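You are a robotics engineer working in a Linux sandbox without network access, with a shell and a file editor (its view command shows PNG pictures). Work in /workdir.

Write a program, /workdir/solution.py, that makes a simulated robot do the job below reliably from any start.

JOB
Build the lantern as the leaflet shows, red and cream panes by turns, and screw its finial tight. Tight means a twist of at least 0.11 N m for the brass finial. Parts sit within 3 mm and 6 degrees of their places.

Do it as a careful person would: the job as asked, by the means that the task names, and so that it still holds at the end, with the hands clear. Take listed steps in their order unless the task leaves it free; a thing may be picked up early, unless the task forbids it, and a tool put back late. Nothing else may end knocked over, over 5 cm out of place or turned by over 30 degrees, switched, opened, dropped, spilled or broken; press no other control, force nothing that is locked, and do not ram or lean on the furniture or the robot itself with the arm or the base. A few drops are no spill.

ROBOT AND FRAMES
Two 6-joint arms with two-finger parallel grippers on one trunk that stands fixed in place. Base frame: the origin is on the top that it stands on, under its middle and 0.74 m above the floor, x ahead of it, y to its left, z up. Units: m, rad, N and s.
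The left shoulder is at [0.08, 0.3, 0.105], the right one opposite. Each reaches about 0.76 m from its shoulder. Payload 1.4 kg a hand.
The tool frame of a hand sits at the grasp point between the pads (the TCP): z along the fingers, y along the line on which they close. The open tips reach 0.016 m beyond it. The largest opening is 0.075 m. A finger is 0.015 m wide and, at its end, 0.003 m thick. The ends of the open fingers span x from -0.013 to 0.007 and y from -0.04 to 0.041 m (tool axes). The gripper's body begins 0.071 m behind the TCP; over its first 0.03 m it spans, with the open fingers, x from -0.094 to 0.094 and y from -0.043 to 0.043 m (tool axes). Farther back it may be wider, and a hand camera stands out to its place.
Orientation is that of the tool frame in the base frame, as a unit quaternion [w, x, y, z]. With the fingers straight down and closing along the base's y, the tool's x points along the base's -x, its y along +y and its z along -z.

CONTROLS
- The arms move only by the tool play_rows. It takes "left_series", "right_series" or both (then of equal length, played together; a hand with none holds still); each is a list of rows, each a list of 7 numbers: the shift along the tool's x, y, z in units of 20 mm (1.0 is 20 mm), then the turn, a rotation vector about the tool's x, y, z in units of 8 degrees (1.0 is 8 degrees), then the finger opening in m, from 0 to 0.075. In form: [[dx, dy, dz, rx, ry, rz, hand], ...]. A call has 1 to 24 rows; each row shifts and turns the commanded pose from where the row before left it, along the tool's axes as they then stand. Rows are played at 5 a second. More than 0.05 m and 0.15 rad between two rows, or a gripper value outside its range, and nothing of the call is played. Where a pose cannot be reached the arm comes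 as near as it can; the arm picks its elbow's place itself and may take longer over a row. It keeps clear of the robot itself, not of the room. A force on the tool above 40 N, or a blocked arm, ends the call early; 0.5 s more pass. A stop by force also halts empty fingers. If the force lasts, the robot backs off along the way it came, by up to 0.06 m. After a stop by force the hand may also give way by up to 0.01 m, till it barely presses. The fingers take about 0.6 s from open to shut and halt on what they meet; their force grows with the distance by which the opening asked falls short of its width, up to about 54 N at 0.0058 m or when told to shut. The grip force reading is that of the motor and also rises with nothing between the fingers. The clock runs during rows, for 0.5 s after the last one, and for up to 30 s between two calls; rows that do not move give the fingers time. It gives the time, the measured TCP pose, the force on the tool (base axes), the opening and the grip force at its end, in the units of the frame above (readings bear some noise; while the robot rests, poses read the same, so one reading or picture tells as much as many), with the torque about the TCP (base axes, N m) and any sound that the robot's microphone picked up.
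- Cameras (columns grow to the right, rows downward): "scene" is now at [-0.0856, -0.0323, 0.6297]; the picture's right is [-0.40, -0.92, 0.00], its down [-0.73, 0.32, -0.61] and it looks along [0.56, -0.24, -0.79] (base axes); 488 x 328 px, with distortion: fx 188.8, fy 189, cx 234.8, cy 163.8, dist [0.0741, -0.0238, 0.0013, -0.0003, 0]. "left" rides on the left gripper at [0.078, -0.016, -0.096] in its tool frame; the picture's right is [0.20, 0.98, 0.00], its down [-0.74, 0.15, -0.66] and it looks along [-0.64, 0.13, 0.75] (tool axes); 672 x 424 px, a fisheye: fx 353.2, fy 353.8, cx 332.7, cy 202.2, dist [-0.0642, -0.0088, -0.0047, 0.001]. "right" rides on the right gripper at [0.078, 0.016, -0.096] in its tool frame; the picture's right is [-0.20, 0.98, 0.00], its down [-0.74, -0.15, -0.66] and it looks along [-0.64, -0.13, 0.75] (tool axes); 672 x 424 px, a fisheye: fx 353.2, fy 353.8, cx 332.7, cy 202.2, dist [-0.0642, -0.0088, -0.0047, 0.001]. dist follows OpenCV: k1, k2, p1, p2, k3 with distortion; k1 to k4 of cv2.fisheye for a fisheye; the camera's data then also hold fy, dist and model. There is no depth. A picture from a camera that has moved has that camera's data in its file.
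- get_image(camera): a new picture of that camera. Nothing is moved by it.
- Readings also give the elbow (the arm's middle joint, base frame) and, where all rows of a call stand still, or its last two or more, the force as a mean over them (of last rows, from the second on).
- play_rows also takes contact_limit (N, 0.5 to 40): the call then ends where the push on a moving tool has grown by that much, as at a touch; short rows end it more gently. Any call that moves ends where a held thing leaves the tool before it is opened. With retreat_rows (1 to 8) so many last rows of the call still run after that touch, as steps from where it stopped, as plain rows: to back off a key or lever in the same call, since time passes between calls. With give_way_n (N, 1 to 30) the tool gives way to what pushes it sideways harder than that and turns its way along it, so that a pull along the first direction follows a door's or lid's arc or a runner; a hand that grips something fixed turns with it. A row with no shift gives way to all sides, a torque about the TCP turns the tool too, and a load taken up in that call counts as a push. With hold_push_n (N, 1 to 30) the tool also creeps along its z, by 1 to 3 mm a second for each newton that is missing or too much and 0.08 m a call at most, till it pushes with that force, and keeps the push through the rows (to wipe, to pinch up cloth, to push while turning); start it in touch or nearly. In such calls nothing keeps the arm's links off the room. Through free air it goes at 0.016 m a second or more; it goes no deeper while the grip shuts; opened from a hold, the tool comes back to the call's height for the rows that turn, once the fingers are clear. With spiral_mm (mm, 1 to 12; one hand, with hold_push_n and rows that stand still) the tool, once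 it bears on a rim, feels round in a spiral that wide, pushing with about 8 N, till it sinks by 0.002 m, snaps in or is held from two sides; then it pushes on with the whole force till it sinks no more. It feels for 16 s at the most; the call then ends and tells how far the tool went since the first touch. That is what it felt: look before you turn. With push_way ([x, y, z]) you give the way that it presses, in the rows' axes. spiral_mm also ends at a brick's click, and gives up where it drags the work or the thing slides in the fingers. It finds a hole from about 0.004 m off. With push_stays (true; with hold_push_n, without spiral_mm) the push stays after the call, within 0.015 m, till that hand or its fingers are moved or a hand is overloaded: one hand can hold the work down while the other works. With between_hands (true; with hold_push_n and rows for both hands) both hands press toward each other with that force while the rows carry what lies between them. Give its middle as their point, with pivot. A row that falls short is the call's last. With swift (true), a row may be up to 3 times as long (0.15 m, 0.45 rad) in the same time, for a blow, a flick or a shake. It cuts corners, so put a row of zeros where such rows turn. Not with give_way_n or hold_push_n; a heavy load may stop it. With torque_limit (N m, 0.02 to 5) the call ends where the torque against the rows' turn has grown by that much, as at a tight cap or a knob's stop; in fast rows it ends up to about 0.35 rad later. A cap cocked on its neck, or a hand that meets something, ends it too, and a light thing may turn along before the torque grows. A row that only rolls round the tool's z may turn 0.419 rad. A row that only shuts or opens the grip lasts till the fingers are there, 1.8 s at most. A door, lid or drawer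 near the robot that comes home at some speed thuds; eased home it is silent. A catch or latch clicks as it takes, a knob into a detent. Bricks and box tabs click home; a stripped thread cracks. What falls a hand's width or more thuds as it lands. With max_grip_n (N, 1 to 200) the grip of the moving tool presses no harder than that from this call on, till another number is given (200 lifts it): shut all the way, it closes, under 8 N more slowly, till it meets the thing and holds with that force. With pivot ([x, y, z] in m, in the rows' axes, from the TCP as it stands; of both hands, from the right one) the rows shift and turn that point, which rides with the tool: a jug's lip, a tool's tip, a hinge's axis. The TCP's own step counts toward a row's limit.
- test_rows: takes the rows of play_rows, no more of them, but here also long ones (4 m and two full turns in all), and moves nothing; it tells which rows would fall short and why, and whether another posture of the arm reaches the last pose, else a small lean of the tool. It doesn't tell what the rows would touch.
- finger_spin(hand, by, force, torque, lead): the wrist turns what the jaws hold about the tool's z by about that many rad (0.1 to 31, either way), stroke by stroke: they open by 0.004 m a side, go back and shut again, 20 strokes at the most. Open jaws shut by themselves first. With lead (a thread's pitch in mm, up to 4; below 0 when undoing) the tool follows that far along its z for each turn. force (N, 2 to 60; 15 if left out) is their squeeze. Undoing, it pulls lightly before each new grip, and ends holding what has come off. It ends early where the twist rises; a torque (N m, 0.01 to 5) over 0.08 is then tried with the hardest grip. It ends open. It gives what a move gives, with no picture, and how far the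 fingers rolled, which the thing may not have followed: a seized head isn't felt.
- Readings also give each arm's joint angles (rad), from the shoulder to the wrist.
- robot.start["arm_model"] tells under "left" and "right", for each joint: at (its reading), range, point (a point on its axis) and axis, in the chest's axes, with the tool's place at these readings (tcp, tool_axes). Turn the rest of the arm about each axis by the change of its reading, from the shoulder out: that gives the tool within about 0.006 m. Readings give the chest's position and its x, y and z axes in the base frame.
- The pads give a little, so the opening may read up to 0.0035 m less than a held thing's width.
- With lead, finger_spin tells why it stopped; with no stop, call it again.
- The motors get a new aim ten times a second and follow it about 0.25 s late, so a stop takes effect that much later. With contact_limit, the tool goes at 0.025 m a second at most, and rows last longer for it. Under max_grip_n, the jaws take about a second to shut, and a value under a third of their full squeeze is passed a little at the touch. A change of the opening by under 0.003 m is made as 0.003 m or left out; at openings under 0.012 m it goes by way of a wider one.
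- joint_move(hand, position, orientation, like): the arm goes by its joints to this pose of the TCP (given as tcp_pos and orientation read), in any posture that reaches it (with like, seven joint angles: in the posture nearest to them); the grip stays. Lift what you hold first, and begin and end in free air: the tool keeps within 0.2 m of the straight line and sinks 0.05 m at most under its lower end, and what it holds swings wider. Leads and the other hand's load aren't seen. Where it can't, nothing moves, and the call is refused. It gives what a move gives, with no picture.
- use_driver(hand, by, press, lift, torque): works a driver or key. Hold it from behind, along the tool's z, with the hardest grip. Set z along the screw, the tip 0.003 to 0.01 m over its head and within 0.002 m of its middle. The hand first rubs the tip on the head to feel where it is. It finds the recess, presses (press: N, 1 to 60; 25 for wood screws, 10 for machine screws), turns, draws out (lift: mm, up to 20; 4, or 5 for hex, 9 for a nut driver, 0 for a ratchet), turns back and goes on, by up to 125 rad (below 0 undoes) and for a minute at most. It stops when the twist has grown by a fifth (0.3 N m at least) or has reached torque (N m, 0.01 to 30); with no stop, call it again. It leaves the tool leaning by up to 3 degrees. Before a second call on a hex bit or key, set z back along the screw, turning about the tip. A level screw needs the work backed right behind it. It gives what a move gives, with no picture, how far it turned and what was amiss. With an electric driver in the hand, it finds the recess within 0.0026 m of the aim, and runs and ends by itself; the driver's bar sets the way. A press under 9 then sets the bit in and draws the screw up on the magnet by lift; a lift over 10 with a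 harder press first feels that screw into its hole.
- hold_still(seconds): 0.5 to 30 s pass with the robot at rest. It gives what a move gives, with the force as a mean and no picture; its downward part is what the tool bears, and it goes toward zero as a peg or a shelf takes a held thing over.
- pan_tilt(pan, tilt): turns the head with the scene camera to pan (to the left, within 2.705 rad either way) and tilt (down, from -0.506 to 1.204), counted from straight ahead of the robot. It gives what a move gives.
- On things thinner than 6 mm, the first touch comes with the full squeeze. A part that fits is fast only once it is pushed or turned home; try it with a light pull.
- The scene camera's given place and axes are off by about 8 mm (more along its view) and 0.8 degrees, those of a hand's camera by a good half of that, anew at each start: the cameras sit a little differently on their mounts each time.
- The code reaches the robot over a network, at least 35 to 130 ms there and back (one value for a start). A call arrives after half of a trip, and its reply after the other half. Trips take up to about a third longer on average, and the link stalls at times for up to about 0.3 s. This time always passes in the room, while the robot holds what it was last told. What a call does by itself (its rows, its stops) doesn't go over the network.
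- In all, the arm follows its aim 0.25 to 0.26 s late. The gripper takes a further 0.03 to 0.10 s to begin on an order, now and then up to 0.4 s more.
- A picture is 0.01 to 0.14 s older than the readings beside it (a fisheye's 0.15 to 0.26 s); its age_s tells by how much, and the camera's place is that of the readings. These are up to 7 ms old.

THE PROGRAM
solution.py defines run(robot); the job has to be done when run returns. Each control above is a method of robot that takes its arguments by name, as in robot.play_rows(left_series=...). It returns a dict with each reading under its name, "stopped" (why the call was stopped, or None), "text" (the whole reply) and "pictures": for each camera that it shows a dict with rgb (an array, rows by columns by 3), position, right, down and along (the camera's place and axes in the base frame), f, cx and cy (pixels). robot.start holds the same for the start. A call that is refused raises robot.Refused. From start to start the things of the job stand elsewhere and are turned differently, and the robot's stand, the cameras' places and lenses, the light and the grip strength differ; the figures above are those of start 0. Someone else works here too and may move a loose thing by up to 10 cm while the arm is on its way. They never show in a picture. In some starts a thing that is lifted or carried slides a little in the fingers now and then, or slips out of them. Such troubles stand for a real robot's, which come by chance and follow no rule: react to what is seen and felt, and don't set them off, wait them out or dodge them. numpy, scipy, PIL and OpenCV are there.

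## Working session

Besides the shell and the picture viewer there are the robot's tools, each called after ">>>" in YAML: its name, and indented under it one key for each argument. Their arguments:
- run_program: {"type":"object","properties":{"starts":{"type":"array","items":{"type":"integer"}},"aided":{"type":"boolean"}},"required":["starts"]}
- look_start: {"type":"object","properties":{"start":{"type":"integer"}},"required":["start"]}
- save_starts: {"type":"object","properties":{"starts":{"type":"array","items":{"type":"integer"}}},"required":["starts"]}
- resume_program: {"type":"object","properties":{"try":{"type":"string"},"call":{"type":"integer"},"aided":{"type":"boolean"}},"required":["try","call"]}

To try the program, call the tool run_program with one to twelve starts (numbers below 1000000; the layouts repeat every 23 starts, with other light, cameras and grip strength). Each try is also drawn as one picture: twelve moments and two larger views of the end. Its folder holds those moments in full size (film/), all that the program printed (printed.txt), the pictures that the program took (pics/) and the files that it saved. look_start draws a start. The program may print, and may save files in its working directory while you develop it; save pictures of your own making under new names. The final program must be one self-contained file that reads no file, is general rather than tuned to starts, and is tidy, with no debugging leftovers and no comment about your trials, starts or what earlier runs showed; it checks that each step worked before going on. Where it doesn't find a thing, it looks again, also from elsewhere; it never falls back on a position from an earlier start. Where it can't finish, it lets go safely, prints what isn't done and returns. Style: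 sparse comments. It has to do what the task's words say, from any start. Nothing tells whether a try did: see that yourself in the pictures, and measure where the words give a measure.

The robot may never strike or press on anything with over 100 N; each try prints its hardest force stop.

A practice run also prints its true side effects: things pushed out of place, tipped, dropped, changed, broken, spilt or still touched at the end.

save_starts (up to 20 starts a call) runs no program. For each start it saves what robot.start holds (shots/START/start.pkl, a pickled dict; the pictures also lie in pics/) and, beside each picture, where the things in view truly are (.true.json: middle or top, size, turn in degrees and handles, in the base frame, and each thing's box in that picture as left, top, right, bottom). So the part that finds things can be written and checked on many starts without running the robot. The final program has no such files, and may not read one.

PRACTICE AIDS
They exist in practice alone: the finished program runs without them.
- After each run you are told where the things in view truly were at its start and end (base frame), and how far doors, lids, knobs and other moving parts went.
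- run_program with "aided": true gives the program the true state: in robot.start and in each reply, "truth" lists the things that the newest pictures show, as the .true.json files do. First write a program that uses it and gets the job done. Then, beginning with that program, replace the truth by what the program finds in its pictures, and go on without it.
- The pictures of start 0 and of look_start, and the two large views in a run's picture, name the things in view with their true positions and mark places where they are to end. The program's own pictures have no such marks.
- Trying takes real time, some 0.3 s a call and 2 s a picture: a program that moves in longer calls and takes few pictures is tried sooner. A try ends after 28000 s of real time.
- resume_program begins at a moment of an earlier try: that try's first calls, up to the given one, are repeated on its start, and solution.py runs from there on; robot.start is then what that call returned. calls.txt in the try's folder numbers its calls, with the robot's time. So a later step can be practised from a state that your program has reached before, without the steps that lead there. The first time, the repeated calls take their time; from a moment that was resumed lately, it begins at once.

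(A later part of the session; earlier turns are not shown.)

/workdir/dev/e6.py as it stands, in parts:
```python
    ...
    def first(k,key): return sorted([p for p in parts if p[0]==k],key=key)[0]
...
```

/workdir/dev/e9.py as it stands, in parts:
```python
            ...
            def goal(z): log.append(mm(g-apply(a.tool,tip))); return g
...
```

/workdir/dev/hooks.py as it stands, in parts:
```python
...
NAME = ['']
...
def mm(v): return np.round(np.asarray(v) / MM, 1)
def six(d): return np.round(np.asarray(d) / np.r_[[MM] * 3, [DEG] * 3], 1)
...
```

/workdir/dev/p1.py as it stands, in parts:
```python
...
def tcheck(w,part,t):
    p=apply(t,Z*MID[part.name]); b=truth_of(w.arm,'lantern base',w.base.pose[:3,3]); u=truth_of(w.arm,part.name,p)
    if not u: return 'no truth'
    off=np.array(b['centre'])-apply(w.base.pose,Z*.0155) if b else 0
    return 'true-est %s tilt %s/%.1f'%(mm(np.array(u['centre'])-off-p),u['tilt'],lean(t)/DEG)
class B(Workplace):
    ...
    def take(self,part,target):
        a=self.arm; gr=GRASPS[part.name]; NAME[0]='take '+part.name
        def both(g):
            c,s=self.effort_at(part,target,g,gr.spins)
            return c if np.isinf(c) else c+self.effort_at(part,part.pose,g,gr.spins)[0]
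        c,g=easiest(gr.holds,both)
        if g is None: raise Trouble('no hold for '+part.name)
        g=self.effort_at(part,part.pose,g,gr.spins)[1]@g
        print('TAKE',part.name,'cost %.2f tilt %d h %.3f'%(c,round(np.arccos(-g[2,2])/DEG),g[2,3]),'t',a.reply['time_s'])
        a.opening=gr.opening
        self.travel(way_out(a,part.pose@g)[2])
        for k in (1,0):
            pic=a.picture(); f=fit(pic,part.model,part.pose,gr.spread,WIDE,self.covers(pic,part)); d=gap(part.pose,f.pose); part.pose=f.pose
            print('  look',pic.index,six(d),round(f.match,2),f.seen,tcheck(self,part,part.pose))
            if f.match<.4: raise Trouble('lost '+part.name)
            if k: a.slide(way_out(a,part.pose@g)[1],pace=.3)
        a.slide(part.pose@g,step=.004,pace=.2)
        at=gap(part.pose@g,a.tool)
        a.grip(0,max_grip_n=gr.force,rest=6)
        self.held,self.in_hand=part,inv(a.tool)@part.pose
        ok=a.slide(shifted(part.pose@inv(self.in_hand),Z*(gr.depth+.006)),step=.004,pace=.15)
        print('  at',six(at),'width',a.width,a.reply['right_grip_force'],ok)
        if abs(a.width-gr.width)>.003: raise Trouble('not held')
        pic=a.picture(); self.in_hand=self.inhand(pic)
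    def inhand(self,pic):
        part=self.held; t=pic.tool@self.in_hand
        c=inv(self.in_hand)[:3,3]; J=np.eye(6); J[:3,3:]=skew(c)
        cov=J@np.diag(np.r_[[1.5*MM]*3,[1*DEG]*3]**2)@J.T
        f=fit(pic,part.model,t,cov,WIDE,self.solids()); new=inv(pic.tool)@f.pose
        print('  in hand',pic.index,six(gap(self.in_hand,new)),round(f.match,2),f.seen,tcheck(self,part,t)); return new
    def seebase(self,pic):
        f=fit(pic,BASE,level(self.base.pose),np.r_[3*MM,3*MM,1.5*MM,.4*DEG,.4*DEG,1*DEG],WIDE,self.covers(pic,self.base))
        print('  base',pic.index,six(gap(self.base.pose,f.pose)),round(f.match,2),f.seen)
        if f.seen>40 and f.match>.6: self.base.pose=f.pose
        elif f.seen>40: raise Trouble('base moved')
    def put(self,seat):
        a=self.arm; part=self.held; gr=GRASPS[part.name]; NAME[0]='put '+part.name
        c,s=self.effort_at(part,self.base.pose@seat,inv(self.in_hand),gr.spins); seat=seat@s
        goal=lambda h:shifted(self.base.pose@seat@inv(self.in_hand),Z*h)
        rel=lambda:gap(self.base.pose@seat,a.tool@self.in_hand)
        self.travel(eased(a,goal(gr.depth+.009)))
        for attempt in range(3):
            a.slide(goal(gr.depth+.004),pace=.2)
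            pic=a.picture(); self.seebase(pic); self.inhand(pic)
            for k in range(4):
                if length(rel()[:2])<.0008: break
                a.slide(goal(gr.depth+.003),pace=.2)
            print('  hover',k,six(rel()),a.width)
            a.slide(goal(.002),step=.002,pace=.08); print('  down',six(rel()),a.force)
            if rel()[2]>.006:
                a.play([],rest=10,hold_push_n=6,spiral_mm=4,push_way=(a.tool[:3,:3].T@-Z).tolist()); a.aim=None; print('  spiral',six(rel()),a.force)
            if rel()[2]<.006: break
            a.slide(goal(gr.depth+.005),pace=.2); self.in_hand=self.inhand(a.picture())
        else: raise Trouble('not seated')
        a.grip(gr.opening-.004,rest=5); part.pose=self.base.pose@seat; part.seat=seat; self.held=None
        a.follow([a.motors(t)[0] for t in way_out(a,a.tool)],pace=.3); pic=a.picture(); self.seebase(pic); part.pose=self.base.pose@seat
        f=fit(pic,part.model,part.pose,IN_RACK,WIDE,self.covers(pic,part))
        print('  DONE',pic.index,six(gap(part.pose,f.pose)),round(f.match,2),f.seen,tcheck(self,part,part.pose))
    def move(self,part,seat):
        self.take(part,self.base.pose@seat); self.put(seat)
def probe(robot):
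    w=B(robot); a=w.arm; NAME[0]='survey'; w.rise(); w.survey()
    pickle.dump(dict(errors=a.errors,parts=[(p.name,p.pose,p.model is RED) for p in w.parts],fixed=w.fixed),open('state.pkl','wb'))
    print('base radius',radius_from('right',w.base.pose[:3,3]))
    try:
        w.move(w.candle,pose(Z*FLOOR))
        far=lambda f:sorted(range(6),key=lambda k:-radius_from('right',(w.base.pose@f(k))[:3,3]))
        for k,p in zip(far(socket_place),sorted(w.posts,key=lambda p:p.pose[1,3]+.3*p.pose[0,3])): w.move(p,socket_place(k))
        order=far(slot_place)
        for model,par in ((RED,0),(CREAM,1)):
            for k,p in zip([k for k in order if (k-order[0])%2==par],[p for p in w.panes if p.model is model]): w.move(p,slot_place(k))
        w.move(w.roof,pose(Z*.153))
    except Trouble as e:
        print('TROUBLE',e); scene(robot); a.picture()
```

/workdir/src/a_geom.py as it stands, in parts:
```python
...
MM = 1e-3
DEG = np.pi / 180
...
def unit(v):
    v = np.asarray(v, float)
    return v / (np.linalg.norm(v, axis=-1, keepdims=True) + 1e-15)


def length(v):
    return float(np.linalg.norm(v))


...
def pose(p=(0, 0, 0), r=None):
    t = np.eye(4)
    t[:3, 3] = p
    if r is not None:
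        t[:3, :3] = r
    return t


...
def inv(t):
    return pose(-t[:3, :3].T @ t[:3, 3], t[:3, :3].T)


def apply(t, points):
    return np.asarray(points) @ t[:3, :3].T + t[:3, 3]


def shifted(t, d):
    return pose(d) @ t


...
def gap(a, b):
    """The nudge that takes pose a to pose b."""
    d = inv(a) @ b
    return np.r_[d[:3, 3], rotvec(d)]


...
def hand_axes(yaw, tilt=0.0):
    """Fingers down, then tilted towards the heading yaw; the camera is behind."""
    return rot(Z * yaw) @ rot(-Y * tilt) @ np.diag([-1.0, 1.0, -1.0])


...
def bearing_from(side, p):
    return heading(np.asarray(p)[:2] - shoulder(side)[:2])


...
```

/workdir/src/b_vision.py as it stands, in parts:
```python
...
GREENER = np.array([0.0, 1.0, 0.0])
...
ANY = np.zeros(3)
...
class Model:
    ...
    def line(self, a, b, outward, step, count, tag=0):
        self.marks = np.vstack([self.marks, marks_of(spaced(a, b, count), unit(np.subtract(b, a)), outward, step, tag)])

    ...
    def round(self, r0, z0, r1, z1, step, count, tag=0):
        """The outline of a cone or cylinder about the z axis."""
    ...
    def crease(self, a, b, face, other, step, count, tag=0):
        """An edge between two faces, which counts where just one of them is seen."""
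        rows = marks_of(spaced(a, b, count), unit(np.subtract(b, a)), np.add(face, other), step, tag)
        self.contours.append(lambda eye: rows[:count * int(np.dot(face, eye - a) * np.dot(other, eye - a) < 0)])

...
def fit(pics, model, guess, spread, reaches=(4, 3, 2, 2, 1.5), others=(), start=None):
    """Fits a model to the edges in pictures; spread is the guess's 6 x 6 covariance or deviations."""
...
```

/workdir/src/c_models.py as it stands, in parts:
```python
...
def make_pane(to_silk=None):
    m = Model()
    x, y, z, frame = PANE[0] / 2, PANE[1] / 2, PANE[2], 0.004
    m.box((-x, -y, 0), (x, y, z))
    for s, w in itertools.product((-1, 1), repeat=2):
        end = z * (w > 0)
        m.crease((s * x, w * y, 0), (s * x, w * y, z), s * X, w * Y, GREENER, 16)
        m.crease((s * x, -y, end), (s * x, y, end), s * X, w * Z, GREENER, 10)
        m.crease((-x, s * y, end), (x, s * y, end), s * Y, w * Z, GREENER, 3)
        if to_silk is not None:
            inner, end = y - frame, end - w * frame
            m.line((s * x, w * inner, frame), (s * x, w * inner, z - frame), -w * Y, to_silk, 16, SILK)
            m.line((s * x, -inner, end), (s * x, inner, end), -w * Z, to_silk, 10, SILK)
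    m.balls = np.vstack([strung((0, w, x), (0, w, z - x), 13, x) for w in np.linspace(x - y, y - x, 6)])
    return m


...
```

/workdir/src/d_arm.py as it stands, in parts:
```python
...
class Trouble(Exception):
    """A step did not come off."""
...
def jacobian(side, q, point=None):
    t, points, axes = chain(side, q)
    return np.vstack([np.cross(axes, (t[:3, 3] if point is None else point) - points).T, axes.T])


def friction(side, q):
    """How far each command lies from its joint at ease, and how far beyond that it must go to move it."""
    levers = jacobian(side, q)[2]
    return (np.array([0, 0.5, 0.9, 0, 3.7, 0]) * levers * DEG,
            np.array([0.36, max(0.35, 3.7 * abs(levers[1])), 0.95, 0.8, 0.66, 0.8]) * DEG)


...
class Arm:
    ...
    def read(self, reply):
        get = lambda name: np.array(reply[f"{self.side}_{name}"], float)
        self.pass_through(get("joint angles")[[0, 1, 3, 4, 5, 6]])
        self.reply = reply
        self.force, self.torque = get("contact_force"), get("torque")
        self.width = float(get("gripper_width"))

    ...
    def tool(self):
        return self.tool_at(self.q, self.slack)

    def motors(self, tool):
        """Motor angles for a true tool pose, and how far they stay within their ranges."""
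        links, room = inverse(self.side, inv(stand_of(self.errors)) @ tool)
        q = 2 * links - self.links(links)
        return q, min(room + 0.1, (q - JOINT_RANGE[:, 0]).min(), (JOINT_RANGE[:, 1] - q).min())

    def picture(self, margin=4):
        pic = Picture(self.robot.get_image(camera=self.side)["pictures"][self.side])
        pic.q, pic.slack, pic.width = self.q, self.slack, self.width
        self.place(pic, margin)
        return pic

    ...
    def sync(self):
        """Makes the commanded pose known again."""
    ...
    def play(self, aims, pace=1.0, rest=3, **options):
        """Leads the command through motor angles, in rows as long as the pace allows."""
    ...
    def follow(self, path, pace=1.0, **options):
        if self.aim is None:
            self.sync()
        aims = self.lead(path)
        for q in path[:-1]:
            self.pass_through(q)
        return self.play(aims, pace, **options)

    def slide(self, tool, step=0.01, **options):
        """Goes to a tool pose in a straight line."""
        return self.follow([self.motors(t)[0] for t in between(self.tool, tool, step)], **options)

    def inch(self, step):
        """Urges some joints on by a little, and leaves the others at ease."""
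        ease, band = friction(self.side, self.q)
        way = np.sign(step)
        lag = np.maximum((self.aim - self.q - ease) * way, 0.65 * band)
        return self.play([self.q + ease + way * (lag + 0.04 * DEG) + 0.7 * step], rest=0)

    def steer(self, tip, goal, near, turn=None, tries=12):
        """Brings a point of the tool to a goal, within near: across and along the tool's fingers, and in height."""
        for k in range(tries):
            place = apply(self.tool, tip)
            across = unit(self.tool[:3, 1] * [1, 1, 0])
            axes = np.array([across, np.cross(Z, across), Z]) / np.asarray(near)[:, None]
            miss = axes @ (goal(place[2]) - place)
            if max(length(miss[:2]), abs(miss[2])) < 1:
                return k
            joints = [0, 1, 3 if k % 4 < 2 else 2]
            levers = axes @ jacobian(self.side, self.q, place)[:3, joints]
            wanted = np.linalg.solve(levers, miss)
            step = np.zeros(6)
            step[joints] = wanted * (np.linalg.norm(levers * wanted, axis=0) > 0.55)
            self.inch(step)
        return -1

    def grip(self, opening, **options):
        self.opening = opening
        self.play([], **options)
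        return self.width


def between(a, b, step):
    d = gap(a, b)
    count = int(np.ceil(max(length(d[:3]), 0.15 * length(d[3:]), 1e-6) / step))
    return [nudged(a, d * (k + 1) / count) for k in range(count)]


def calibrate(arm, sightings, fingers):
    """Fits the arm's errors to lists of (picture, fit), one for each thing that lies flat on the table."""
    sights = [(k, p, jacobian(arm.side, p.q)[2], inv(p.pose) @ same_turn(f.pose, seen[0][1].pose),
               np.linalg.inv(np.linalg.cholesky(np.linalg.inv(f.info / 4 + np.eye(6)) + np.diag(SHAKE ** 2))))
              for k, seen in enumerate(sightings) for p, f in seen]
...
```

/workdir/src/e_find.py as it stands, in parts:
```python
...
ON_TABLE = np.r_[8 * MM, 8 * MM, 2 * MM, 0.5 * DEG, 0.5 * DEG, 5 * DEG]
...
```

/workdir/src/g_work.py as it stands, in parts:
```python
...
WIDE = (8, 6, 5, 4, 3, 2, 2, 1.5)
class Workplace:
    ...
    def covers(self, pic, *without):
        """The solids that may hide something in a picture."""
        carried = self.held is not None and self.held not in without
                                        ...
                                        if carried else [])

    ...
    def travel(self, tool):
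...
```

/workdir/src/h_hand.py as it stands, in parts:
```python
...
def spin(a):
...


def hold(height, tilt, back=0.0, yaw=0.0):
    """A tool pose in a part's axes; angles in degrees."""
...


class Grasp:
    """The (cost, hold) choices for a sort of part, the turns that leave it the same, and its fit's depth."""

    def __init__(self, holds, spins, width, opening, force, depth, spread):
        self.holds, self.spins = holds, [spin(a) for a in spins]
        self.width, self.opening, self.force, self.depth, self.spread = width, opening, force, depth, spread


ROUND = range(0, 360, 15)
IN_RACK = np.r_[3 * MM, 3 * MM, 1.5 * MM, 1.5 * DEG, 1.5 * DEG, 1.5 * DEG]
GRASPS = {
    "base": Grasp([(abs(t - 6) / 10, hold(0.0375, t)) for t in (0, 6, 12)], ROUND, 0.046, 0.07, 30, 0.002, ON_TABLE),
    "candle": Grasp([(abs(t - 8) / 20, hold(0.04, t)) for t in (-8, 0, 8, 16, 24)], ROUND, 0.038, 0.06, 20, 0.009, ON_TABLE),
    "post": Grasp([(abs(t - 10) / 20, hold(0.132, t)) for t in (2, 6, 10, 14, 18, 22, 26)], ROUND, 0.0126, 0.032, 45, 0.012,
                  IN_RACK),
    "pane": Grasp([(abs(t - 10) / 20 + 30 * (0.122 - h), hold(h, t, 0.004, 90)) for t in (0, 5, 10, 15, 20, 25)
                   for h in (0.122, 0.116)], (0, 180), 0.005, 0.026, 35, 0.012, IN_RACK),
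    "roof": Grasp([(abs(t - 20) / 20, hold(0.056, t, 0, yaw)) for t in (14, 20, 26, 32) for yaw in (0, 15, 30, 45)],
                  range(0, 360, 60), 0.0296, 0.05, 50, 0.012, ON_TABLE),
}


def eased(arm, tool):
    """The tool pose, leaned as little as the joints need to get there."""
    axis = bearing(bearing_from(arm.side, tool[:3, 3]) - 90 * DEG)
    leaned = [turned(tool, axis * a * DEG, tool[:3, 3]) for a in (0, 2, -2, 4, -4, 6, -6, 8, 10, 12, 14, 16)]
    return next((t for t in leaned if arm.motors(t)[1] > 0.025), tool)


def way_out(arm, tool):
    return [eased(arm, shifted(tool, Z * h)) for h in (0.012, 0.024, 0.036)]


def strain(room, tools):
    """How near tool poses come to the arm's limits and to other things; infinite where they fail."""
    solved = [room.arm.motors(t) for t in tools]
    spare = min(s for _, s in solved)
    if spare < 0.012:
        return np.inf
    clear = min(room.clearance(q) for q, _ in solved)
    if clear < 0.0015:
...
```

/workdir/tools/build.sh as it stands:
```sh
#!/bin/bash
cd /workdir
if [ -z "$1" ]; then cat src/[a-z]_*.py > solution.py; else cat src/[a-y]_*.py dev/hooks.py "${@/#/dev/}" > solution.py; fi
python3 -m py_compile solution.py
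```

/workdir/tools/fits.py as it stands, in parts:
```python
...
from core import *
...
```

>>> run_program:
  starts: [0]
  aided: true

```text
start 0: the program ran to its end; ended at 261 s after 261 calls; force stops 0; side effects: none; picture: runs/017_start0/film.png
truly, at the start (base frame, m): lantern base middle [0.372, -0.174, 0.016], turned 179.0 degrees; electric candle middle [0.133, -0.448, 0.033], turned -54.0 degrees; lantern post middle [0.207, 0.069, 0.075], turned -90.0 degrees; red silk pane middle [0.227, -0.382, 0.069], turned -90.0 degrees; lantern post middle [0.207, 0.023, 0.075], turned -90.0 degrees; cream silk pane middle [0.362, -0.382, 0.069], turned -90.0 degrees; lantern post middle [0.207, -0.023, 0.075], turned -90.0 degrees; red silk pane middle [0.272, -0.382, 0.069], turned -90.0 degrees; lantern post middle [0.253, 0.069, 0.075], turned -90.0 degrees; cream silk pane middle [0.407, -0.382, 0.069], turned -90.0 degrees; lantern post middle [0.253, 0.023, 0.075], turned -90.0 degrees; red silk pane middle [0.317, -0.382, 0.069], turned -90.0 degrees; lantern post middle [0.253, -0.023, 0.075], turned -90.0 degrees; cream silk pane middle [0.452, -0.382, 0.069], turned -90.0 degrees; lantern roof middle [0.37, 0.024, 0.034], turned -95.0 degrees; brass finial middle [0.34, -0.464, 0.012], turned -85.0 degrees
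truly, at the end (base frame, m): lantern base middle [0.372, -0.174, 0.016], turned 179.0 degrees; electric candle middle [0.133, -0.448, 0.033], turned -54.0 degrees; lantern post middle [0.207, 0.069, 0.075], turned -90.0 degrees; red silk pane middle [0.227, -0.382, 0.069], turned -90.0 degrees; lantern post middle [0.207, 0.023, 0.075], turned -90.0 degrees; cream silk pane middle [0.362, -0.382, 0.069], turned -90.0 degrees; lantern post middle [0.207, -0.023, 0.075], turned -90.0 degrees; red silk pane middle [0.272, -0.382, 0.069], turned -90.0 degrees; lantern post middle [0.253, 0.069, 0.075], turned -90.0 degrees; cream silk pane middle [0.407, -0.382, 0.069], turned -90.0 degrees; lantern post middle [0.253, 0.023, 0.075], turned -90.0 degrees; red silk pane middle [0.317, -0.382, 0.069], turned -90.0 degrees; lantern post middle [0.253, -0.023, 0.075], turned -90.0 degrees; cream silk pane middle [0.452, -0.382, 0.069], turned -90.0 degrees; lantern roof middle [0.37, 0.024, 0.034], turned -95.0 degrees; brass finial middle [0.34, -0.464, 0.012], turned -85.0 degrees
4 1.8 3.5 2.2 2.3 0.3 | z -1.8 0.6 rot [-0.1  0.3 -0. ]
7 3.6 2.5 2.5 1.6 0.7 1.0 1.0 0.4 | z 0.8 -0.0 rot [ 0.3 -0.3  0.1]
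6 1.6 1.1 1.1 1.1 1.1 0.6 0.2 | z -0.0 -0.4 rot [-0.   0.  -0.1]
-1 0.8 2.3 2.3 2.3 1.6 1.5 1.5 1.5 1.5 1.5 1.5 1.5 | z -1.5 -0.6 rot [ 0.1 -0.   0.1]
-1 1.8 1.5 1.4 1.4 1.4 1.4 0.9 1.0 1.0 0.9 0.9 1.0 | z -1.2 -1.1 rot [ 0.2 -0.1  0. ]
3 0.9 1.1 0.8 0.4 | z -1.6 1.2 rot [-0.2  0.4 -0. ]
6 1.7 2.3 1.9 2.0 0.9 0.9 0.3 | z 0.1 -0.2 rot [ 0.  -0.1  0.2]
6 2.2 1.1 1.2 1.2 1.1 1.7 0.0 | z -0.3 -1.1 rot [ 0.3 -0.5  0.2]
0 0.4 | z -1.1 -1.1 rot [-0.  -0.   0.2]
-1 1.5 1.7 1.3 1.4 1.4 1.3 1.3 1.4 1.4 1.3 1.3 1.4 | z 0.9 -0.7 rot [ 0.2 -0.2 -0.1]
6 3.3 2.6 2.2 2.0 0.8 0.5 0.1 | z 0.8 -0.1 rot [-0.  -0.2  0.2]
-1 1.2 1.7 1.3 1.2 1.2 1.2 1.2 3.9 1.8 1.8 1.7 1.7 | z -1.1 1.1 rot [-0.1  0.1  0.1]
5 1.4 1.5 2.0 0.9 1.5 0.3 | z -1.4 -0.9 rot [-0.   0.2  0.2]
6 0.9 1.5 2.2 2.0 1.9 1.4 0.2 | z -1.1 -0.8 rot [-0.1 -0.1 -0.1]
6 1.5 1.2 1.1 1.1 0.8 0.8 0.4 | z -0.7 0.2 rot [-0.1 -0.1  0.2]
6 2.5 2.1 0.9 0.9 0.9 1.1 0.5 | z -0.5 -0.2 rot [-0.   0.1  0.3]
2 1.5 1.0 0.5 | z -1.9 -1.1 rot [-0.1 -0.   0.1]
10 4.1 0.7 3.0 1.3 1.4 0.7 0.5 1.0 1.0 0.6 0.5 | z 1.1 0.4 rot [ 0.  -0.4  0. ]
-1 1.7 1.6 1.3 1.5 3.6 2.9 2.7 2.9 2.3 1.5 1.1 1.1 | z 0.9 1.3 rot [ 0.1 -0.3  0. ]
9 2.6 1.3 1.1 1.6 0.7 0.8 0.8 0.8 0.8 0.0 | z 1.2 0.1 rot [-0.  -0.1 -0.1]
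6 3.1 1.7 1.9 1.4 0.9 0.5 0.4 | z -0.3 -1.0 rot [-0.5 -0.1  0.4]
7 2.9 2.8 2.9 3.4 0.7 0.8 0.8 0.4 | z -1.3 -0.7 rot [-0.6 -0.5  0. ]
4 4.3 2.4 2.0 1.8 0.4 | z 1.4 0.1 rot [-0.4 -0.1  0.6]
4 1.2 1.1 1.1 0.9 0.1 | z 0.1 -0.3 rot [-0.4 -0.2  0.4]
5 2.1 1.3 0.8 0.9 0.7 0.3 | z -0.5 -0.5 rot [-0.2  0.   0.3]
2 0.4 1.0 0.3 | z -2.3 0.0 rot [ 0.3  0.1 -0.1]
8 2.2 0.8 1.9 0.8 0.8 0.6 0.6 0.8 0.3 | z 0.4 0.6 rot [-0.5 -0.2  0.4]
6 2.1 3.0 2.2 1.7 1.0 1.0 0.1 | z -1.2 -0.9 rot [-0.5 -0.4 -0.1]
1 1.7 0.2 | z 0.2 0.7 rot [ 0.  0. -0.]
6 1.8 0.9 1.0 0.9 0.9 0.9 0.2 | z -0.9 -0.6 rot [-0.1 -0.  -0.3]
```

```bash
cd /workdir; python3 - <<'E'
p='src/d_arm.py'; s=open(p).read()
i=s.index('    def inch(self'); j=s.index('    def grip(self')
s=s[:i]+'''    def inch(self, step):
        """Urges some joints on by a little, and leaves the others at ease."""
        if self.aim is None:
            self.sync()
        ease, band = friction(self.side, self.q)
        way = np.sign(step)
        lag = np.maximum((self.aim - self.q - ease) * way, 0.72 * band)
        return self.play([self.q + ease + way * (lag + 0.05 * DEG) + 0.7 * step], rest=0)

    def arc(self, place):
        """The way that the shoulder alone moves a place, for each metre of height."""
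        way = jacobian(self.side, self.q, place)[:3, 1]
        return way / min(way[2], -0.08) * [1, 1, 0] + Z

    def steer(self, tip, goal, near, tries=14):
        """Brings a point of the tool near a goal: across the fingers, along them, and in height."""
        across = unit(self.tool[:3, 1] * [1, 1, 0])
        axes = np.array([across, np.cross(Z, across)])
        axes = np.vstack([axes - np.outer(axes @ self.arc(goal), Z), Z]) / np.asarray(near)[:, None]
        joints, last = [0, 1, 3], 0.0
        for _ in range(tries):
            place = apply(self.tool, tip)
            miss = axes @ (goal - place)
            if max(length(miss[:2]), abs(miss[2])) < 1:
                return True
            levers = axes @ jacobian(self.side, self.q, place)[:3]
            if last * np.linalg.solve(levers[:, joints], miss)[2] < 0:
                joints[2] = 5 - joints[2]
            wanted = np.linalg.solve(levers[:, joints], miss)
            step = np.zeros(6)
            step[joints] = wanted * (np.linalg.norm(levers[:, joints] * wanted, axis=0) > 0.55)
            last = step[joints[2]] or last
            if not self.inch(step):
                break
        return False

    def lower(self, tip, height):
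        """Lets a point of the tool down lightly by the shoulder alone; false where something bears it first."""
        stalls = 0
        while apply(self.tool, tip)[2] > height:
            before = apply(self.tool, tip)[2]
            ease, band = friction(self.side, self.q)
            ease[1] += 1.45 * band[1] + (0.15 + 0.15 * stalls) * DEG
            moved = self.play([self.q + ease], rest=0) and before - apply(self.tool, tip)[2] > 0.0004
            stalls = 0 if moved else stalls + 1
            if stalls == 2:
                return False
        return True

'''+s[j:]
open(p,'w').write(s)

p='src/c_models.py'; s=open(p).read()
s=s.replace('''        m.crease((-x, s * y, end), (x, s * y, end), s * Y, w * Z, GREENER, 3)
''','''        m.crease((-x, s * y, end), (x, s * y, end), s * Y, w * Z, GREENER, 4)
        m.line((-0.6 * x, s * y, end), (0.6 * x, s * y, end), w * Z, ANY, 2)
''')
open(p,'w').write(s)

p='src/h_hand.py'; s=open(p).read()
i=s.index('class Grasp'); j=s.index('def eased')
s=s[:i]+'''class Grasp:
    """How a sort of part is gripped and seated.

    holds are (cost, tool pose) choices, spins the turns that leave the part the same, depth how far it
    goes into its seat, and play how far off it may land there, across the fingers and along them.
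    """

    def __init__(self, holds, spins, width, opening, force, depth, play, spread):
        self.holds, self.spins = holds, [spin(a) for a in spins]
        self.width, self.opening, self.force = width, opening, force
        self.depth, self.play, self.spread = depth, np.array(play), spread


ROUND = range(0, 360, 15)
GRASPS = {
    "candle": Grasp([(abs(t - 8) / 20, hold(0.04, t)) for t in (-8, 0, 8, 16, 24)], ROUND,
                    0.038, 0.06, 20, 0.009, (1.2 * MM, 1.2 * MM), ON_TABLE),
    "post": Grasp([(abs(t - 10) / 20, hold(0.133, t)) for t in (2, 6, 10, 14, 18, 22, 26)], ROUND,
                  0.0126, 0.032, 45, 0.012, (1.6 * MM, 1.6 * MM), np.r_[3 * MM, 3 * MM, MM, DEG, DEG, DEG]),
    "pane": Grasp([(abs(t - 10) / 20 + 30 * (0.122 - h), hold(h, t, 0.004, 90))
                   for t in (0, 5, 10, 15, 20, 25) for h in (0.122, 0.116)], (0, 180),
                  0.005, 0.026, 50, 0.012, (0.6 * MM, 1.1 * MM), np.r_[3 * MM, 3 * MM, MM, 0.3 * DEG, 2 * DEG, 1.5 * DEG]),
    "roof": Grasp([(abs(t - 20) / 20, hold(0.056, t, 0, yaw)) for t in (14, 20, 26, 32) for yaw in (0, 15, 30, 45)],
                  range(0, 360, 60), 0.0296, 0.05, 50, 0.012, (1.5 * MM, 1.5 * MM), ON_TABLE),
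}


class Search:
    """Where a seat may lie from where it was seen, given the taps that missed it."""
    STEP = 0.2 * MM

    def __init__(self, play):
        steps = np.arange(-30, 31) * self.STEP
        self.grid, self.play = np.stack(np.meshgrid(steps, steps, indexing="ij"), -1), play
        far = ((self.grid / [0.7 * MM, 1.2 * MM]) ** 2).sum(-1)
        self.odds = np.exp(-far / 2) + 0.05 * np.exp(-far / 12)

    def hits(self, at):
        return 0.85 * np.exp(-0.7 * (((self.grid - at) / self.play) ** 2).sum(-1) ** 2)

    def missed(self, at):
        self.odds *= 1 - self.hits(at)

    def best(self):
        merit = cv2.filter2D(self.odds, -1, self.hits(0.0), borderType=cv2.BORDER_CONSTANT)
        return self.grid[np.unravel_index(merit.argmax(), merit.shape)]


'''+s[j:]
open(p,'w').write(s)

p='dev/p1.py'; s=open(p).read()
i=s.index("        a.opening=gr.opening"); j=s.index("    def inhand")
s=s[:i]+'''        a.opening=gr.opening
        self.travel(way_out(a,part.pose@g)[2])
        def look():
            pic=a.picture(); f=fit(pic,part.model,part.pose,gr.spread,WIDE,self.covers(pic,part)); d=gap(part.pose,f.pose); part.pose=f.pose
            print('  look',pic.index,six(d),round(f.match,2),f.seen,tcheck(self,part,part.pose))
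            if f.match<.4: raise Trouble('lost '+part.name)
        look()
        a.follow([a.motors(t)[0] for t in way_out(a,part.pose@g)[1::-1]+[shifted(part.pose@g,Z*.001)]],pace=.25,rest=0)
        a.steer(np.zeros(3),(part.pose@g)[:3,3],[1*MM,1.2*MM,1.5*MM]); a.play([],rest=2)
        look()
        at=gap(part.pose@g,a.tool)
        a.grip(0,max_grip_n=gr.force,rest=6)
        self.held,self.in_hand=part,inv(a.tool)@part.pose
        ok=a.slide(shifted(part.pose@inv(self.in_hand),Z*(gr.depth+.006)),step=.004,pace=.15)
        print('  at',six(at),'width',a.width,a.reply['right_grip_force'],ok)
        if abs(a.width-gr.width)>.003: raise Trouble('not held')
        pic=a.picture(); self.in_hand=self.inhand(pic)
'''+s[j:]
i=s.index("        self.travel(eased(a,goal(gr.depth"); j=s.index("        a.grip(gr.opening-.004")
s=s[:i]+'''        out=unit(self.base.pose[:3,:3]@seat[:3,3]*[1,1,0])*.02 if part.name=='pane' else Z*.005
        self.travel(eased(a,shifted(goal(gr.depth+.005),out)))
        if part.name!='roof':
            pic=a.picture(); self.seebase(pic); self.inhand(pic)
        search=Search(gr.play); rim=gr.depth
        across=unit(goal(0)[:3,1]*[1,1,0]); axes=np.array([across,np.cross(Z,across)])
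        for tap in range(25):
            tip=self.in_hand[:3,3]; off=search.best(); t0=a.reply['time_s']
            def aim():
                p=(self.base.pose@seat)[:3,3]+Z*rim+off@axes
                return a.steer(tip,p+a.arc(p)*.0035,np.r_[gr.play*.5,1.6*MM])
            a.slide(shifted(goal(rim+.004),off@axes),pace=.15,rest=0); ok=aim()
            if tap==0 and part.name!='roof':
                a.play([],rest=2); pic=a.picture(); self.seebase(pic); self.inhand(pic); ok=aim()
            origin=(self.base.pose@seat)[:3,3]; p=apply(a.tool,tip); land=axes@(p+a.arc(p)*(origin[2]+rim-p[2])-origin)
            sunk=a.lower(tip,origin[2]+.45*gr.depth)
            print('  tap',tap,mm(off),ok,'land',mm(land),'sunk',sunk,'at',mm(axes@(apply(a.tool,tip)-origin)),six(rel())[2:],a.force[2],round(a.reply['time_s']-t0))
            if sunk: break
            search.missed(land)
        else: raise Trouble('not seated')
        here=apply(a.tool,tip)-origin
        a.slide(shifted(goal(-.0015),here*[1,1,0]),step=.002,pace=.08); print('  down',mm(axes@(apply(a.tool,tip)-origin)),six(rel())[2:],a.force)
'''+s[j:]
s=s.replace("IN_RACK,","gr.spread,")
s=s.replace("        w.move(w.roof","""        NAME[0]='before roof'; w.travel(eased(a,pose(w.base.pose[:3,3]+Z*.226,hand_axes(bearing_from('right',w.base.pose[:3,3]),20*DEG)))); pic=a.picture(); w.seebase(pic)
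        w.move(w.roof""")
open(p,'w').write(s)
E
tools/build.sh p1.py; echo ok
```

```text
ok
```

>>> run_program:
  starts: [0]
  aided: true

```text
start 0: the program ran to its end; ended at 729 s after 574 calls; force stops 0; side effects: ln pane3 is still touched; picture: runs/018_start0/film.png
truly, at the start (base frame, m): lantern base middle [0.372, -0.174, 0.016], turned 179.0 degrees; electric candle middle [0.133, -0.448, 0.033], turned -54.0 degrees; lantern post middle [0.207, 0.069, 0.075], turned -90.0 degrees; red silk pane middle [0.227, -0.382, 0.069], turned -90.0 degrees; lantern post middle [0.207, 0.023, 0.075], turned -90.0 degrees; cream silk pane middle [0.362, -0.382, 0.069], turned -90.0 degrees; lantern post middle [0.207, -0.023, 0.075], turned -90.0 degrees; red silk pane middle [0.272, -0.382, 0.069], turned -90.0 degrees; lantern post middle [0.253, 0.069, 0.075], turned -90.0 degrees; cream silk pane middle [0.407, -0.382, 0.069], turned -90.0 degrees; lantern post middle [0.253, 0.023, 0.075], turned -90.0 degrees; red silk pane middle [0.317, -0.382, 0.069], turned -90.0 degrees; lantern post middle [0.253, -0.023, 0.075], turned -90.0 degrees; cream silk pane middle [0.452, -0.382, 0.069], turned -90.0 degrees; lantern roof middle [0.37, 0.024, 0.034], turned -95.0 degrees; brass finial middle [0.34, -0.464, 0.012], turned -85.0 degrees
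truly, at the end (base frame, m): lantern base middle [0.372, -0.174, 0.016], turned 179.0 degrees; lantern post middle [0.335, -0.236, 0.092], turned -151.0 degrees; red silk pane middle [0.427, -0.145, 0.084], turned -62.0 degrees; lantern post middle [0.407, -0.237, 0.092], turned -148.0 degrees; cream silk pane middle [0.425, -0.207, 0.084], turned 58.0 degrees; lantern post middle [0.444, -0.176, 0.092], turned -153.0 degrees; red silk pane middle [0.37, -0.237, 0.084], turned -1.0 degrees; lantern post middle [0.3, -0.173, 0.092], turned -122.0 degrees; cream silk pane middle [0.374, -0.111, 0.101], turned -2.0 degrees; lantern post middle [0.338, -0.111, 0.092], turned -123.0 degrees; red silk pane middle [0.322, -0.143, 0.084], turned 59.0 degrees; lantern post middle [0.45, -0.026, 0.007], turned 140.0 degrees; cream silk pane middle [0.452, -0.382, 0.069], turned -90.0 degrees; lantern roof middle [0.37, 0.024, 0.034], turned -95.0 degrees; brass finial middle [0.34, -0.464, 0.012], turned -85.0 degrees; model leg middle [0.223, 0.348, 0.033], turned -90.0 degrees
-1. ] tilt 1/0.5
  base 76 [ 1.7  0.7  1.4 -0.  -0.1  0.1] 0.9 117
  in hand 76 [ 0. -0.  0. -0. -0.  0.] 0.5 2 true-est [ 1.   0.9 -0.8] tilt 1/0.4
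  tap 0 [0. 0.] True land [0.1 0.5] sunk False at [0.1 0.6] [11.2  0.9 -0.3 -0.1] 1.6 10
  tap 1 [-0.2 -0.8] True land [-0.3 -0.7] sunk False at [-0.2 -0.3] [11.5  1.  -0.6 -0.2] 1.7 11
  tap 2 [ 0.6 -0.6] True land [ 0.7 -0.2] sunk False at [ 1.8 -0.5] [11.3  1.4 -0.7  0.2] 1.9 10
  tap 3 [-0.6  1. ] True land [-0.7  1.4] sunk False at [-0.6  1.3] [11.   1.2 -0.6 -0.2] 2.1 9
  tap 4 [ 0.2 -1.6] True land [ 0.4 -1.2] sunk False at [ 0.9 -0.8] [11.2  1.5 -0.7  0.2] 2.2 11
  tap 5 [0.4 1.6] True land [0.2 1.8] sunk True at [0.4 3.8] [ 4.5  2.1 -0.8 -0.1] -0.7 11
  down [0.5 2.8] [0.5 0.1 0.  0. ] [2.6 1.8 1.3]
  base 77 [ 0.   0.  -0.5  0.1  0.1 -0.1] 0.87 112
  DONE 77 [ 4.8 -1.   0.3 -0.  -1.8  0.6] 0.14 70 true-est [ 2.8 -1.8 -1.7] tilt 4/0.2
TAKE pane cost 0.47 tilt 10 h 0.122 t 639.5
  look 78 [ 0.5 -1.5 -0.1  0.  -0.3  0.6] 0.76 86 true-est [-1.5  1.4 -0.1] tilt 0/0.3
  look 79 [-0.5 -1.4  0.  -0.   0.2  0.2] 0.65 86 true-est [-1.2  2.8 -0.1] tilt 0/0.1
  at [ 1.2  0.1 -1.  -0.   0.3  0.3] width 0.0042 53.9 True
  in hand 80 [ 0.4  1.8 -0.5  0.6 -0.2 -0.3] 0.67 73 true-est [-0.5  3.5 -0.3] tilt 0/0.3
  base 81 [ 0.1 -0.8 -0.1 -0.2  0.   0.3] 0.76 68
  in hand 81 [-0.1 -0.1 -0.3  0.2 -0.2 -0.7] 0.66 73 true-est [-0.3 -2.2  0. ] tilt 1/0.1
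  base 82 [ 0.5  0.3 -0.2  0.  -0.   0.1] 0.92 50
  in hand 82 [ 0.1 -0.   0.  -0.  -0.   0. ] 0.5 2 true-est [-0.5 -1.1 -1.1] tilt 1/0.3
  tap 0 [0. 0.] True land [-0.   0.4] sunk False at [-0.5  0.1] [10.8  0.8 -0.8 -0.4] 1.7 11
  tap 1 [ 0. -1.] True land [-0.2 -1.2] sunk True at [1.  0.8] [ 1.   1.7 -1.6 -0.2] -2.4 7
  down [0.1 0.7] [-0.1  0.1  0.  -0.1] [3.1 0.9 1.9]
  base 83 [-0.4  0.8 -0.5  0.1 -0.  -0. ] 0.96 49
  DONE 83 [ 3.2  0.   0.1 -0.  -1.4 -0.9] 0.36 50 true-est [-0.2 -0.4 -1.4] tilt 0/0.1
TAKE pane cost 0.43 tilt 10 h 0.122 t 692.2
  look 84 [ 0.1 -0.8 -0.5 -0.  -0.1  0.4] 0.76 86 true-est [-1.4  1.3 -0.5] tilt 0/0.1
  look 85 [-0.1 -2.1  0.3 -0.  -0.2  0.3] 0.65 86 true-est [-1.1  3.4 -0.8] tilt 0/0.3
  at [ 1.6 -0.1  1.   1.4  0.6  0.5] width 0.0042 54.0 True
  in hand 86 [ 0.2  5.7 -1.1  2.   0.7 -0.7] 0.59 73 true-est [-0.1  3.4  0.5] tilt 1/0.2
  base 87 [ 0.4 -0.3  0.5 -0.1  0.  -0.1] 0.3 37
  in hand 87 [-2.6 -4.2  0.9 -1.4  0.1 -5.1] 0.54 84 true-est [ 0.1 -0.7  1.2] tilt 2/0.4
  base 88 [ 0.2 -0.9  1.5 -0.1  0.  -0.2] 0.55 44
TROUBLE base moved
```

```bash
cd /workdir; cut -c1-150 runs/018_start0/printed.txt | sed -n 2,132p | grep -v '^  base'
```

```text
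TAKE candle cost 0.07 tilt 8 h 0.040 t 72.7
  look 18 [ 1.1  1.   0.1 -0.1 -0.1 -0. ] 0.81 112 true-est [-0.5 -0.3 -2. ] tilt 0/0.4
  look 19 [-0.3 -0.2 -0.8 -0.2 -0.  -1.3] 0.83 111 true-est [-0.1 -0.2 -1.2] tilt 0/0.6
  at [-1.1  0.9 -1.1  0.   0.9 -1.3] width 0.0367 15.8 True
  in hand 20 [ 2.1 -1.2  0.1 -0.2 -0.1 -0. ] 0.68 73 true-est [ 1.4 -0.4 -0.6] tilt 0/0.4
  in hand 21 [-0.1  0.  -0.1 -0.   0.1 -0. ] 0.77 73 true-est [-0.3 -0.6 -0.6] tilt 1/0.6
  in hand 22 [-0.1  0.  -0.1 -0.1  0.1 -0. ] 0.71 73 true-est [-0.1 -0.9 -0.9] tilt 1/0.1
  tap 0 [0. 0.] True land [-0.5 -0.3] sunk True at [-0.3  0.8] [-0.5  2.2 -0.5 -0.1] -0.5 5
  down [-0.5  0.2] [-0.4  0.2 -0.1 -0. ] [2.2 0.4 0.6]
  DONE 23 [-0.2  0.8  0.1 -0.1  0.  -0. ] 0.96 89 true-est [-0.9 -1.  -1.5] tilt 0/0.1
TAKE post cost 0.19 tilt 10 h 0.133 t 119.2
  look 24 [-1.1 -0.6 -0.8  0.4 -0.   0. ] 0.72 112 true-est [-0.8 -1.6  1. ] tilt 0/0.4
  look 25 [-0.3  0.3 -0.1 -0.3  0.2 -0. ] 0.65 110 true-est [-0.7 -2.2  1.1] tilt 0/0.1
  at [ 1.3 -0.6  0.5 -0.2  0.7  0.1] width 0.0117 41.3 True
  in hand 26 [-0.5 -0.7  0.1 -0.2  0.3 -0. ] 0.69 85 true-est [-0.9 -2.3  1.9] tilt 0/0.1
  in hand 27 [-0.2  0.1  0.2  0.1  0.1  0. ] 0.76 85 true-est [-1.2 -1.   0.8] tilt 0/0.4
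  in hand 28 [-0.2  0.2  0.3  0.2  0.1  0. ] 0.75 85 true-est [-0.8  0.   0.6] tilt 1/0.5
  tap 0 [0. 0.] True land [0.4 0.6] sunk True at [-0.4  0.7] [ 2.  -2.1  0.2  0.2] -1.4 10
  down [0.1 0.7] [-0.2  0.  -0.1  0.2] [4.8 1.6 3.1]
  DONE 29 [-0.4 -0.1  0.8 -0.1  0.1  0. ] 0.71 112 true-est [ 0.1 -0.1 -0.5] tilt 0/0.0
TAKE post cost 0.10 tilt 10 h 0.133 t 159.0
  look 30 [-2.5 -0.1 -0.4  0.6  0.  -0. ] 0.56 112 true-est [ 0.8 -0.4 -0. ] tilt 0/0.6
  look 31 [ 0.3  0.1  0.  -0.3  0.1 -0. ] 0.73 112 true-est [ 0.4 -0.9 -0.1] tilt 0/0.3
  at [ 0.3 -0.1 -1.   0.   0.2 -0.1] width 0.0117 44.1 True
  in hand 32 [-0.7 -0.9 -0.1 -0.4  0.   0. ] 0.59 88 true-est [ 0.1 -0.2  0.1] tilt 0/0.3
  in hand 33 [-0.   0.3  0.3  0.3 -0.1  0. ] 0.88 88 true-est [-0.8  0.1 -0.3] tilt 0/0.3
  in hand 34 [-0.2  0.5  0.4  0.4  0.   0. ] 0.86 88 true-est [-0.6  0.4 -0.2] tilt 1/0.5
  tap 0 [0. 0.] False land [-0.3 -7.2] sunk True at [ -0.6 -12.2] [ 4.  -2.1  0.9  0. ] -1.9 29
  down [ -1.7 -12.1] [ 0.5 -0.1 -0.1  0.1] [3.8 1.7 2.5]
  DONE 35 [ 0.9 -1.8 -0.1  0.5  0.3  0. ] 0.03 80 no truth
TAKE post cost 0.01 tilt 10 h 0.133 t 213.8
  look 36 [-1.  -0.9 -0.8  0.2  0.  -0. ] 0.65 112 true-est [-1.2 -1.6  0.2] tilt 0/0.2
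  look 37 [-0.7  0.4  0.7  0.1  0.  -0. ] 0.75 112 true-est [-0.6 -1.9 -0.5] tilt 0/0.3
  at [ 1.6 -1.1  2.7 -0.1  1.4  0.3] width 0.0117 43.7 True
  in hand 38 [-0.3 -0.4 -0.2 -0.1  0.4 -0. ] 0.81 84 true-est [-0.5 -1.6 -0.3] tilt 0/0.3
  in hand 39 [-0.1 -0.1  0.5  0.1 -0.   0. ] 0.82 84 true-est [-0.1  0.1 -0. ] tilt 1/0.7
  in hand 40 [-0.2 -0.2  0.6  0.1 -0.1  0. ] 0.75 84 true-est [-0.1 -0.3  0.5] tilt 1/0.7
  tap 0 [0. 0.] True land [0.2 0.1] sunk True at [0.  1.6] [ 0.5 -2.6  0.7 -0.1] -1.9 9
  down [1.  0.6] [-0.3 -0.1  0.1 -0. ] [3.8 0.1 1.8]
  DONE 41 [ 0.   1.2 -0.1  0.6 -0.1 -0. ] 0.74 112 true-est [-0.2  0.2 -0.6] tilt 0/0.1
TAKE post cost 0.04 tilt 10 h 0.133 t 251.8
  look 42 [-1.8 -0.4 -0.7  0.4 -0.   0. ] 0.85 112 true-est [ 0.6 -1.2  0. ] tilt 0/0.4
  look 43 [ 0.2 -0.7 -0.1 -0.4  0.1  0. ] 0.82 112 true-est [ 0.3 -1.   0.2] tilt 0/0.1
  at [ 1.4  0.9  2.  -0.3  1.2  0.1] width 0.0117 44.1 True
  in hand 44 [-1.4  0.7  0.4  0.1  0.1  0. ] 0.66 86 true-est [-0.7 -0.9  0.3] tilt 0/0.3
  in hand 45 [-0.1 -0.   0.2  0.1  0.   0. ] 0.63 86 true-est [-1.2 -0.2 -0.2] tilt 0/0.2
  in hand 46 [-0.3 -0.1  0.2  0.   0.1  0. ] 0.71 85 true-est [ 0.  -0.4 -0.4] tilt 0/0.3
  tap 0 [0. 0.] True land [ 0.4 -0.7] sunk True at [-0.2  0.8] [ 1.8 -2.5  1.  -0. ] -1.0 9
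  down [0.2 0.4] [-0.3 -0.3  0.   0.2] [2.4 1.7 1.2]
  DONE 47 [ 0.2  0.5 -0.   0.6 -0.4 -0. ] 0.54 112 true-est [-0.8 -1.1 -0.7] tilt 0/0.2
TAKE post cost 0.07 tilt 10 h 0.133 t 286.9
  look 48 [-1.3 -0.5 -0.4  0.4 -0.  -0. ] 0.71 112 true-est [-1.  -1.  -0.7] tilt 0/0.4
  look 49 [-0.8  0.3  0.4 -0.1  0.1 -0. ] 0.79 112 true-est [-0.3 -1.5 -1.1] tilt 0/0.3
  at [-0.7 -0.4 -0.6 -0.   0.1 -0.2] width 0.0117 41.7 True
  in hand 50 [-0.2 -0.7 -0.6 -0.4  0.1 -0. ] 0.71 87 true-est [-1.  -1.7 -1.2] tilt 0/0.2
  in hand 51 [-0.3 -0.5  0.5 -0.1  0.1  0. ] 0.49 86 true-est [-0.9 -0.6  1.1] tilt 0/0.4
  in hand 52 [-0.5 -0.5  0.5 -0.   0.2  0. ] 0.47 86 true-est [-1.4 -0.   1.2] tilt 0/0.3
  tap 0 [0. 0.] True land [-0.1 -0.5] sunk True at [-0.6  0.3] [ 3.9 -2.5  0.7 -0.5] -1.1 7
  down [-0.4 -1.4] [ 0.8 -0.   0.  -0.2] [1.9 0.3 0.9]
  DONE 53 [ 0.8  0.2 -0.   0.5 -0.1 -0. ] 0.45 112 true-est [ 0.5 -0.5 -0.5] tilt 1/0.2
TAKE post cost 0.08 tilt 10 h 0.133 t 322.7
  look 54 [-0.6 -0.6 -0.   0.4 -0.3 -0. ] 0.78 118 true-est [-0.7 -1.3 -0.4] tilt 0/0.5
  look 55 [-0.4 -0.4  0.6  0.   0.1 -0. ] 0.79 117 true-est [-0.5 -0.9 -0.9] tilt 0/0.4
  at [-1.6 -0.1 -1.5  0.   1.4 -0.1] width 0.0117 40.7 True
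  in hand 56 [-0.1  0.  -0.1 -0.1 -0.1 -0. ] 0.78 91 true-est [ 0.4 -0.5 -1.1] tilt 0/0.3
  in hand 57 [ 0.2 -0.3 -0.  -0.2 -0.  -0. ] 0.54 91 true-est [ 0.3 -0.1 -1.2] tilt 1/0.4
  in hand 58 [ 0.4 -0.  -0.3 -0.1 -0.1  0. ] 0.51 91 true-est [ 0.1 -0.2 -1. ] tilt 1/0.2
  tap 0 [0. 0.] True land [0.1 0.3] sunk True at [-0.4  1.1] [ 3.2 -2.5  1.4 -0.2] -2.2 12
  down [-0.6  0.8] [ 1.9  0.  -0.  -0.2] [2.9 1.1 0.6]
  DONE 59 [ 0.7 -0.3 -0.2  0.1  0.   0. ] 0.43 118 true-est [-0.1 -0.6 -0.6] tilt 1/0.2
TAKE pane cost 1.45 tilt 10 h 0.116 t 363.7
  look 60 [ 0.  -0.6  0.5 -0.  -0.2  0.2] 0.77 86 true-est [-0.8 -0.1 -1.7] tilt 0/0.2
  look 61 [-0.3  0.6  0.4 -0.   0.1 -0. ] 0.65 86 true-est [-0.6 -0.7 -2.1] tilt 0/0.1
  at [-0.6 -0.4  0.7  0.2  0.3  0.3] width 0.0042 53.6 True
  in hand 62 [ 0.3  0.6 -0.2  0.2  0.1 -0.7] 0.67 69 true-est [-0.4 -1.  -1.7] tilt 0/0.2
  in hand 63 [-0.3 -2.5  0.3 -0.8  0.1  0. ] 0.75 69 true-est [-0.1 -2.8 -2.1] tilt 2/1.7
  in hand 64 [-0.2 -0.3  0.1 -0.1  0.2  0.6] 0.63 46 true-est [ 0.1 -1.9 -1.9] tilt 1/0.7
  tap 0 [0. 0.] False land [ 3.2 -0.6] sunk False at [ 5.9 -0.6] [11.   0.8  0.5 -0.4] 1.9 29
  tap 1 [0. 0.] True land [-0.2 -0.2] sunk False at [-1.2  0.2] [11.6  0.4  1.  -0.3] 1.1 5
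  tap 2 [0.4 0.6] True land [0.5 0.5] sunk False at [0.4 0.5] [10.9  0.4  1.  -0.2] 1.5 6
  tap 3 [-0.6  1. ] False land [3.4 0.2] sunk False at [ 5.1 -0.4] [11.1  0.4  0.6 -0.3] 2.3 17
  tap 4 [-0.6  1. ] True land [-0.7  1.1] sunk True at [1.1 1.8] [ 4.8  0.7  1.7 -0.2] -0.5 12
  down [2.1 1.3] [ 0.1  0.   0.1 -0.2] [3.8 1.8 2.1]
  DONE 65 [ 0.8 -0.2  0.1 -0.  -1.5 -0.2] 0.6 40 true-est [-0.7 -1.6 -1.7] tilt 1/0.2
TAKE pane cost 0.30 tilt 10 h 0.122 t 469.4
  look 66 [ 0.4 -2.3  0.5  0.  -0.2  0.1] 0.62 86 true-est [-0.3  0.9 -0.5] tilt 0/0.2
  look 67 [-0.4  1.9  0.3 -0.1  0.1  0.1] 0.69 86 true-est [-0.1 -1.  -0.7] tilt 0/0.1
  at [-1.7  1.1  0.   0.2  0.3  0.2] width 0.0042 54.0 True
  in hand 68 [ 0.6  2.2 -0.4  0.6  0.2 -0.9] 0.69 74 true-est [ 1.2 -0.6 -0.2] tilt 1/0.3
  in hand 69 [-0.1 -3.4  0.5 -1.  -0.   0.1] 0.74 73 true-est [ 2.6 -0.4 -0.8] tilt 1/0.2
  in hand 70 [ 0.7 -0.   0.  -0.  -0.3  0.1] 0.57 7 true-est [ 2.4 -0.9 -0.9] tilt 1/0.1
  tap 0 [0. 0.] True land [ 0.1 -0.1] sunk False at [-0.   0.4] [11.3  1.   0.2  0.2] 1.5 11
  tap 1 [-0.6  0.2] True land [-0.5  0.6] sunk False at [-0.  1.] [11.3  1.1  0.2  0.2] 1.8 7
  tap 2 [0.8 0.2] True land [0.9 0.2] sunk False at [ 1.7 -0. ] [11.5  1.1  0.1 -0.1] 1.5 12
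  tap 3 [-0.2 -1.4] True land [-0.  -1.2] sunk False at [ 0.1 -0.5] [11.4  1.2  0.2 -0.3] 2.7 10
  tap 4 [0.2 1.6] True land [0.2 1.7] sunk True at [0.1 4.3] [ 3.7  2.6  0.4 -0.2] -1.2 10
  down [-0.9  3.5] [ 1.9 -0.   0.  -0.2] [3.5 0.9 0.5]
  DONE 71 [ 0.6  1.4 -0.2 -0.  -0.2 -0.1] 0.6 40 true-est [-0.3 -0.6 -1.4] tilt 0/0.1
TAKE pane cost 0.35 tilt 10 h 0.122 t 544.6
  look 72 [ 0.7 -1.7  0.5  0.  -0.3  0.3] 0.63 86 true-est [-1.2  0.9 -1.1] tilt 0/0.3
  look 73 [-0.7  0.5  0.9 -0.1  0.2  0.1] 0.68 88 true-est [-0.7  0.3 -2. ] tilt 0/0.1
  at [-0.1  1.3  0.6  0.3  0.4  0.3] width 0.0042 53.6 True
  in hand 74 [ 0.4  2.4 -0.4  0.7  0.3 -0.8] 0.66 73 true-est [ 0.3  0.7 -2. ] tilt 1/0.2
```

```bash
cd /workdir; python3 tools/fits.py 18 /workdir/view/a.png 5 2.4 84:270,100,420,424 85:270,100,420,424 86:270,100,420,424 67:270,100,420,424 68:270,100,420,424;  python3 tools/fits.py 18 /workdir/view/b.png 2 1.2 75 77 87 88
```

```text
(no output)
```

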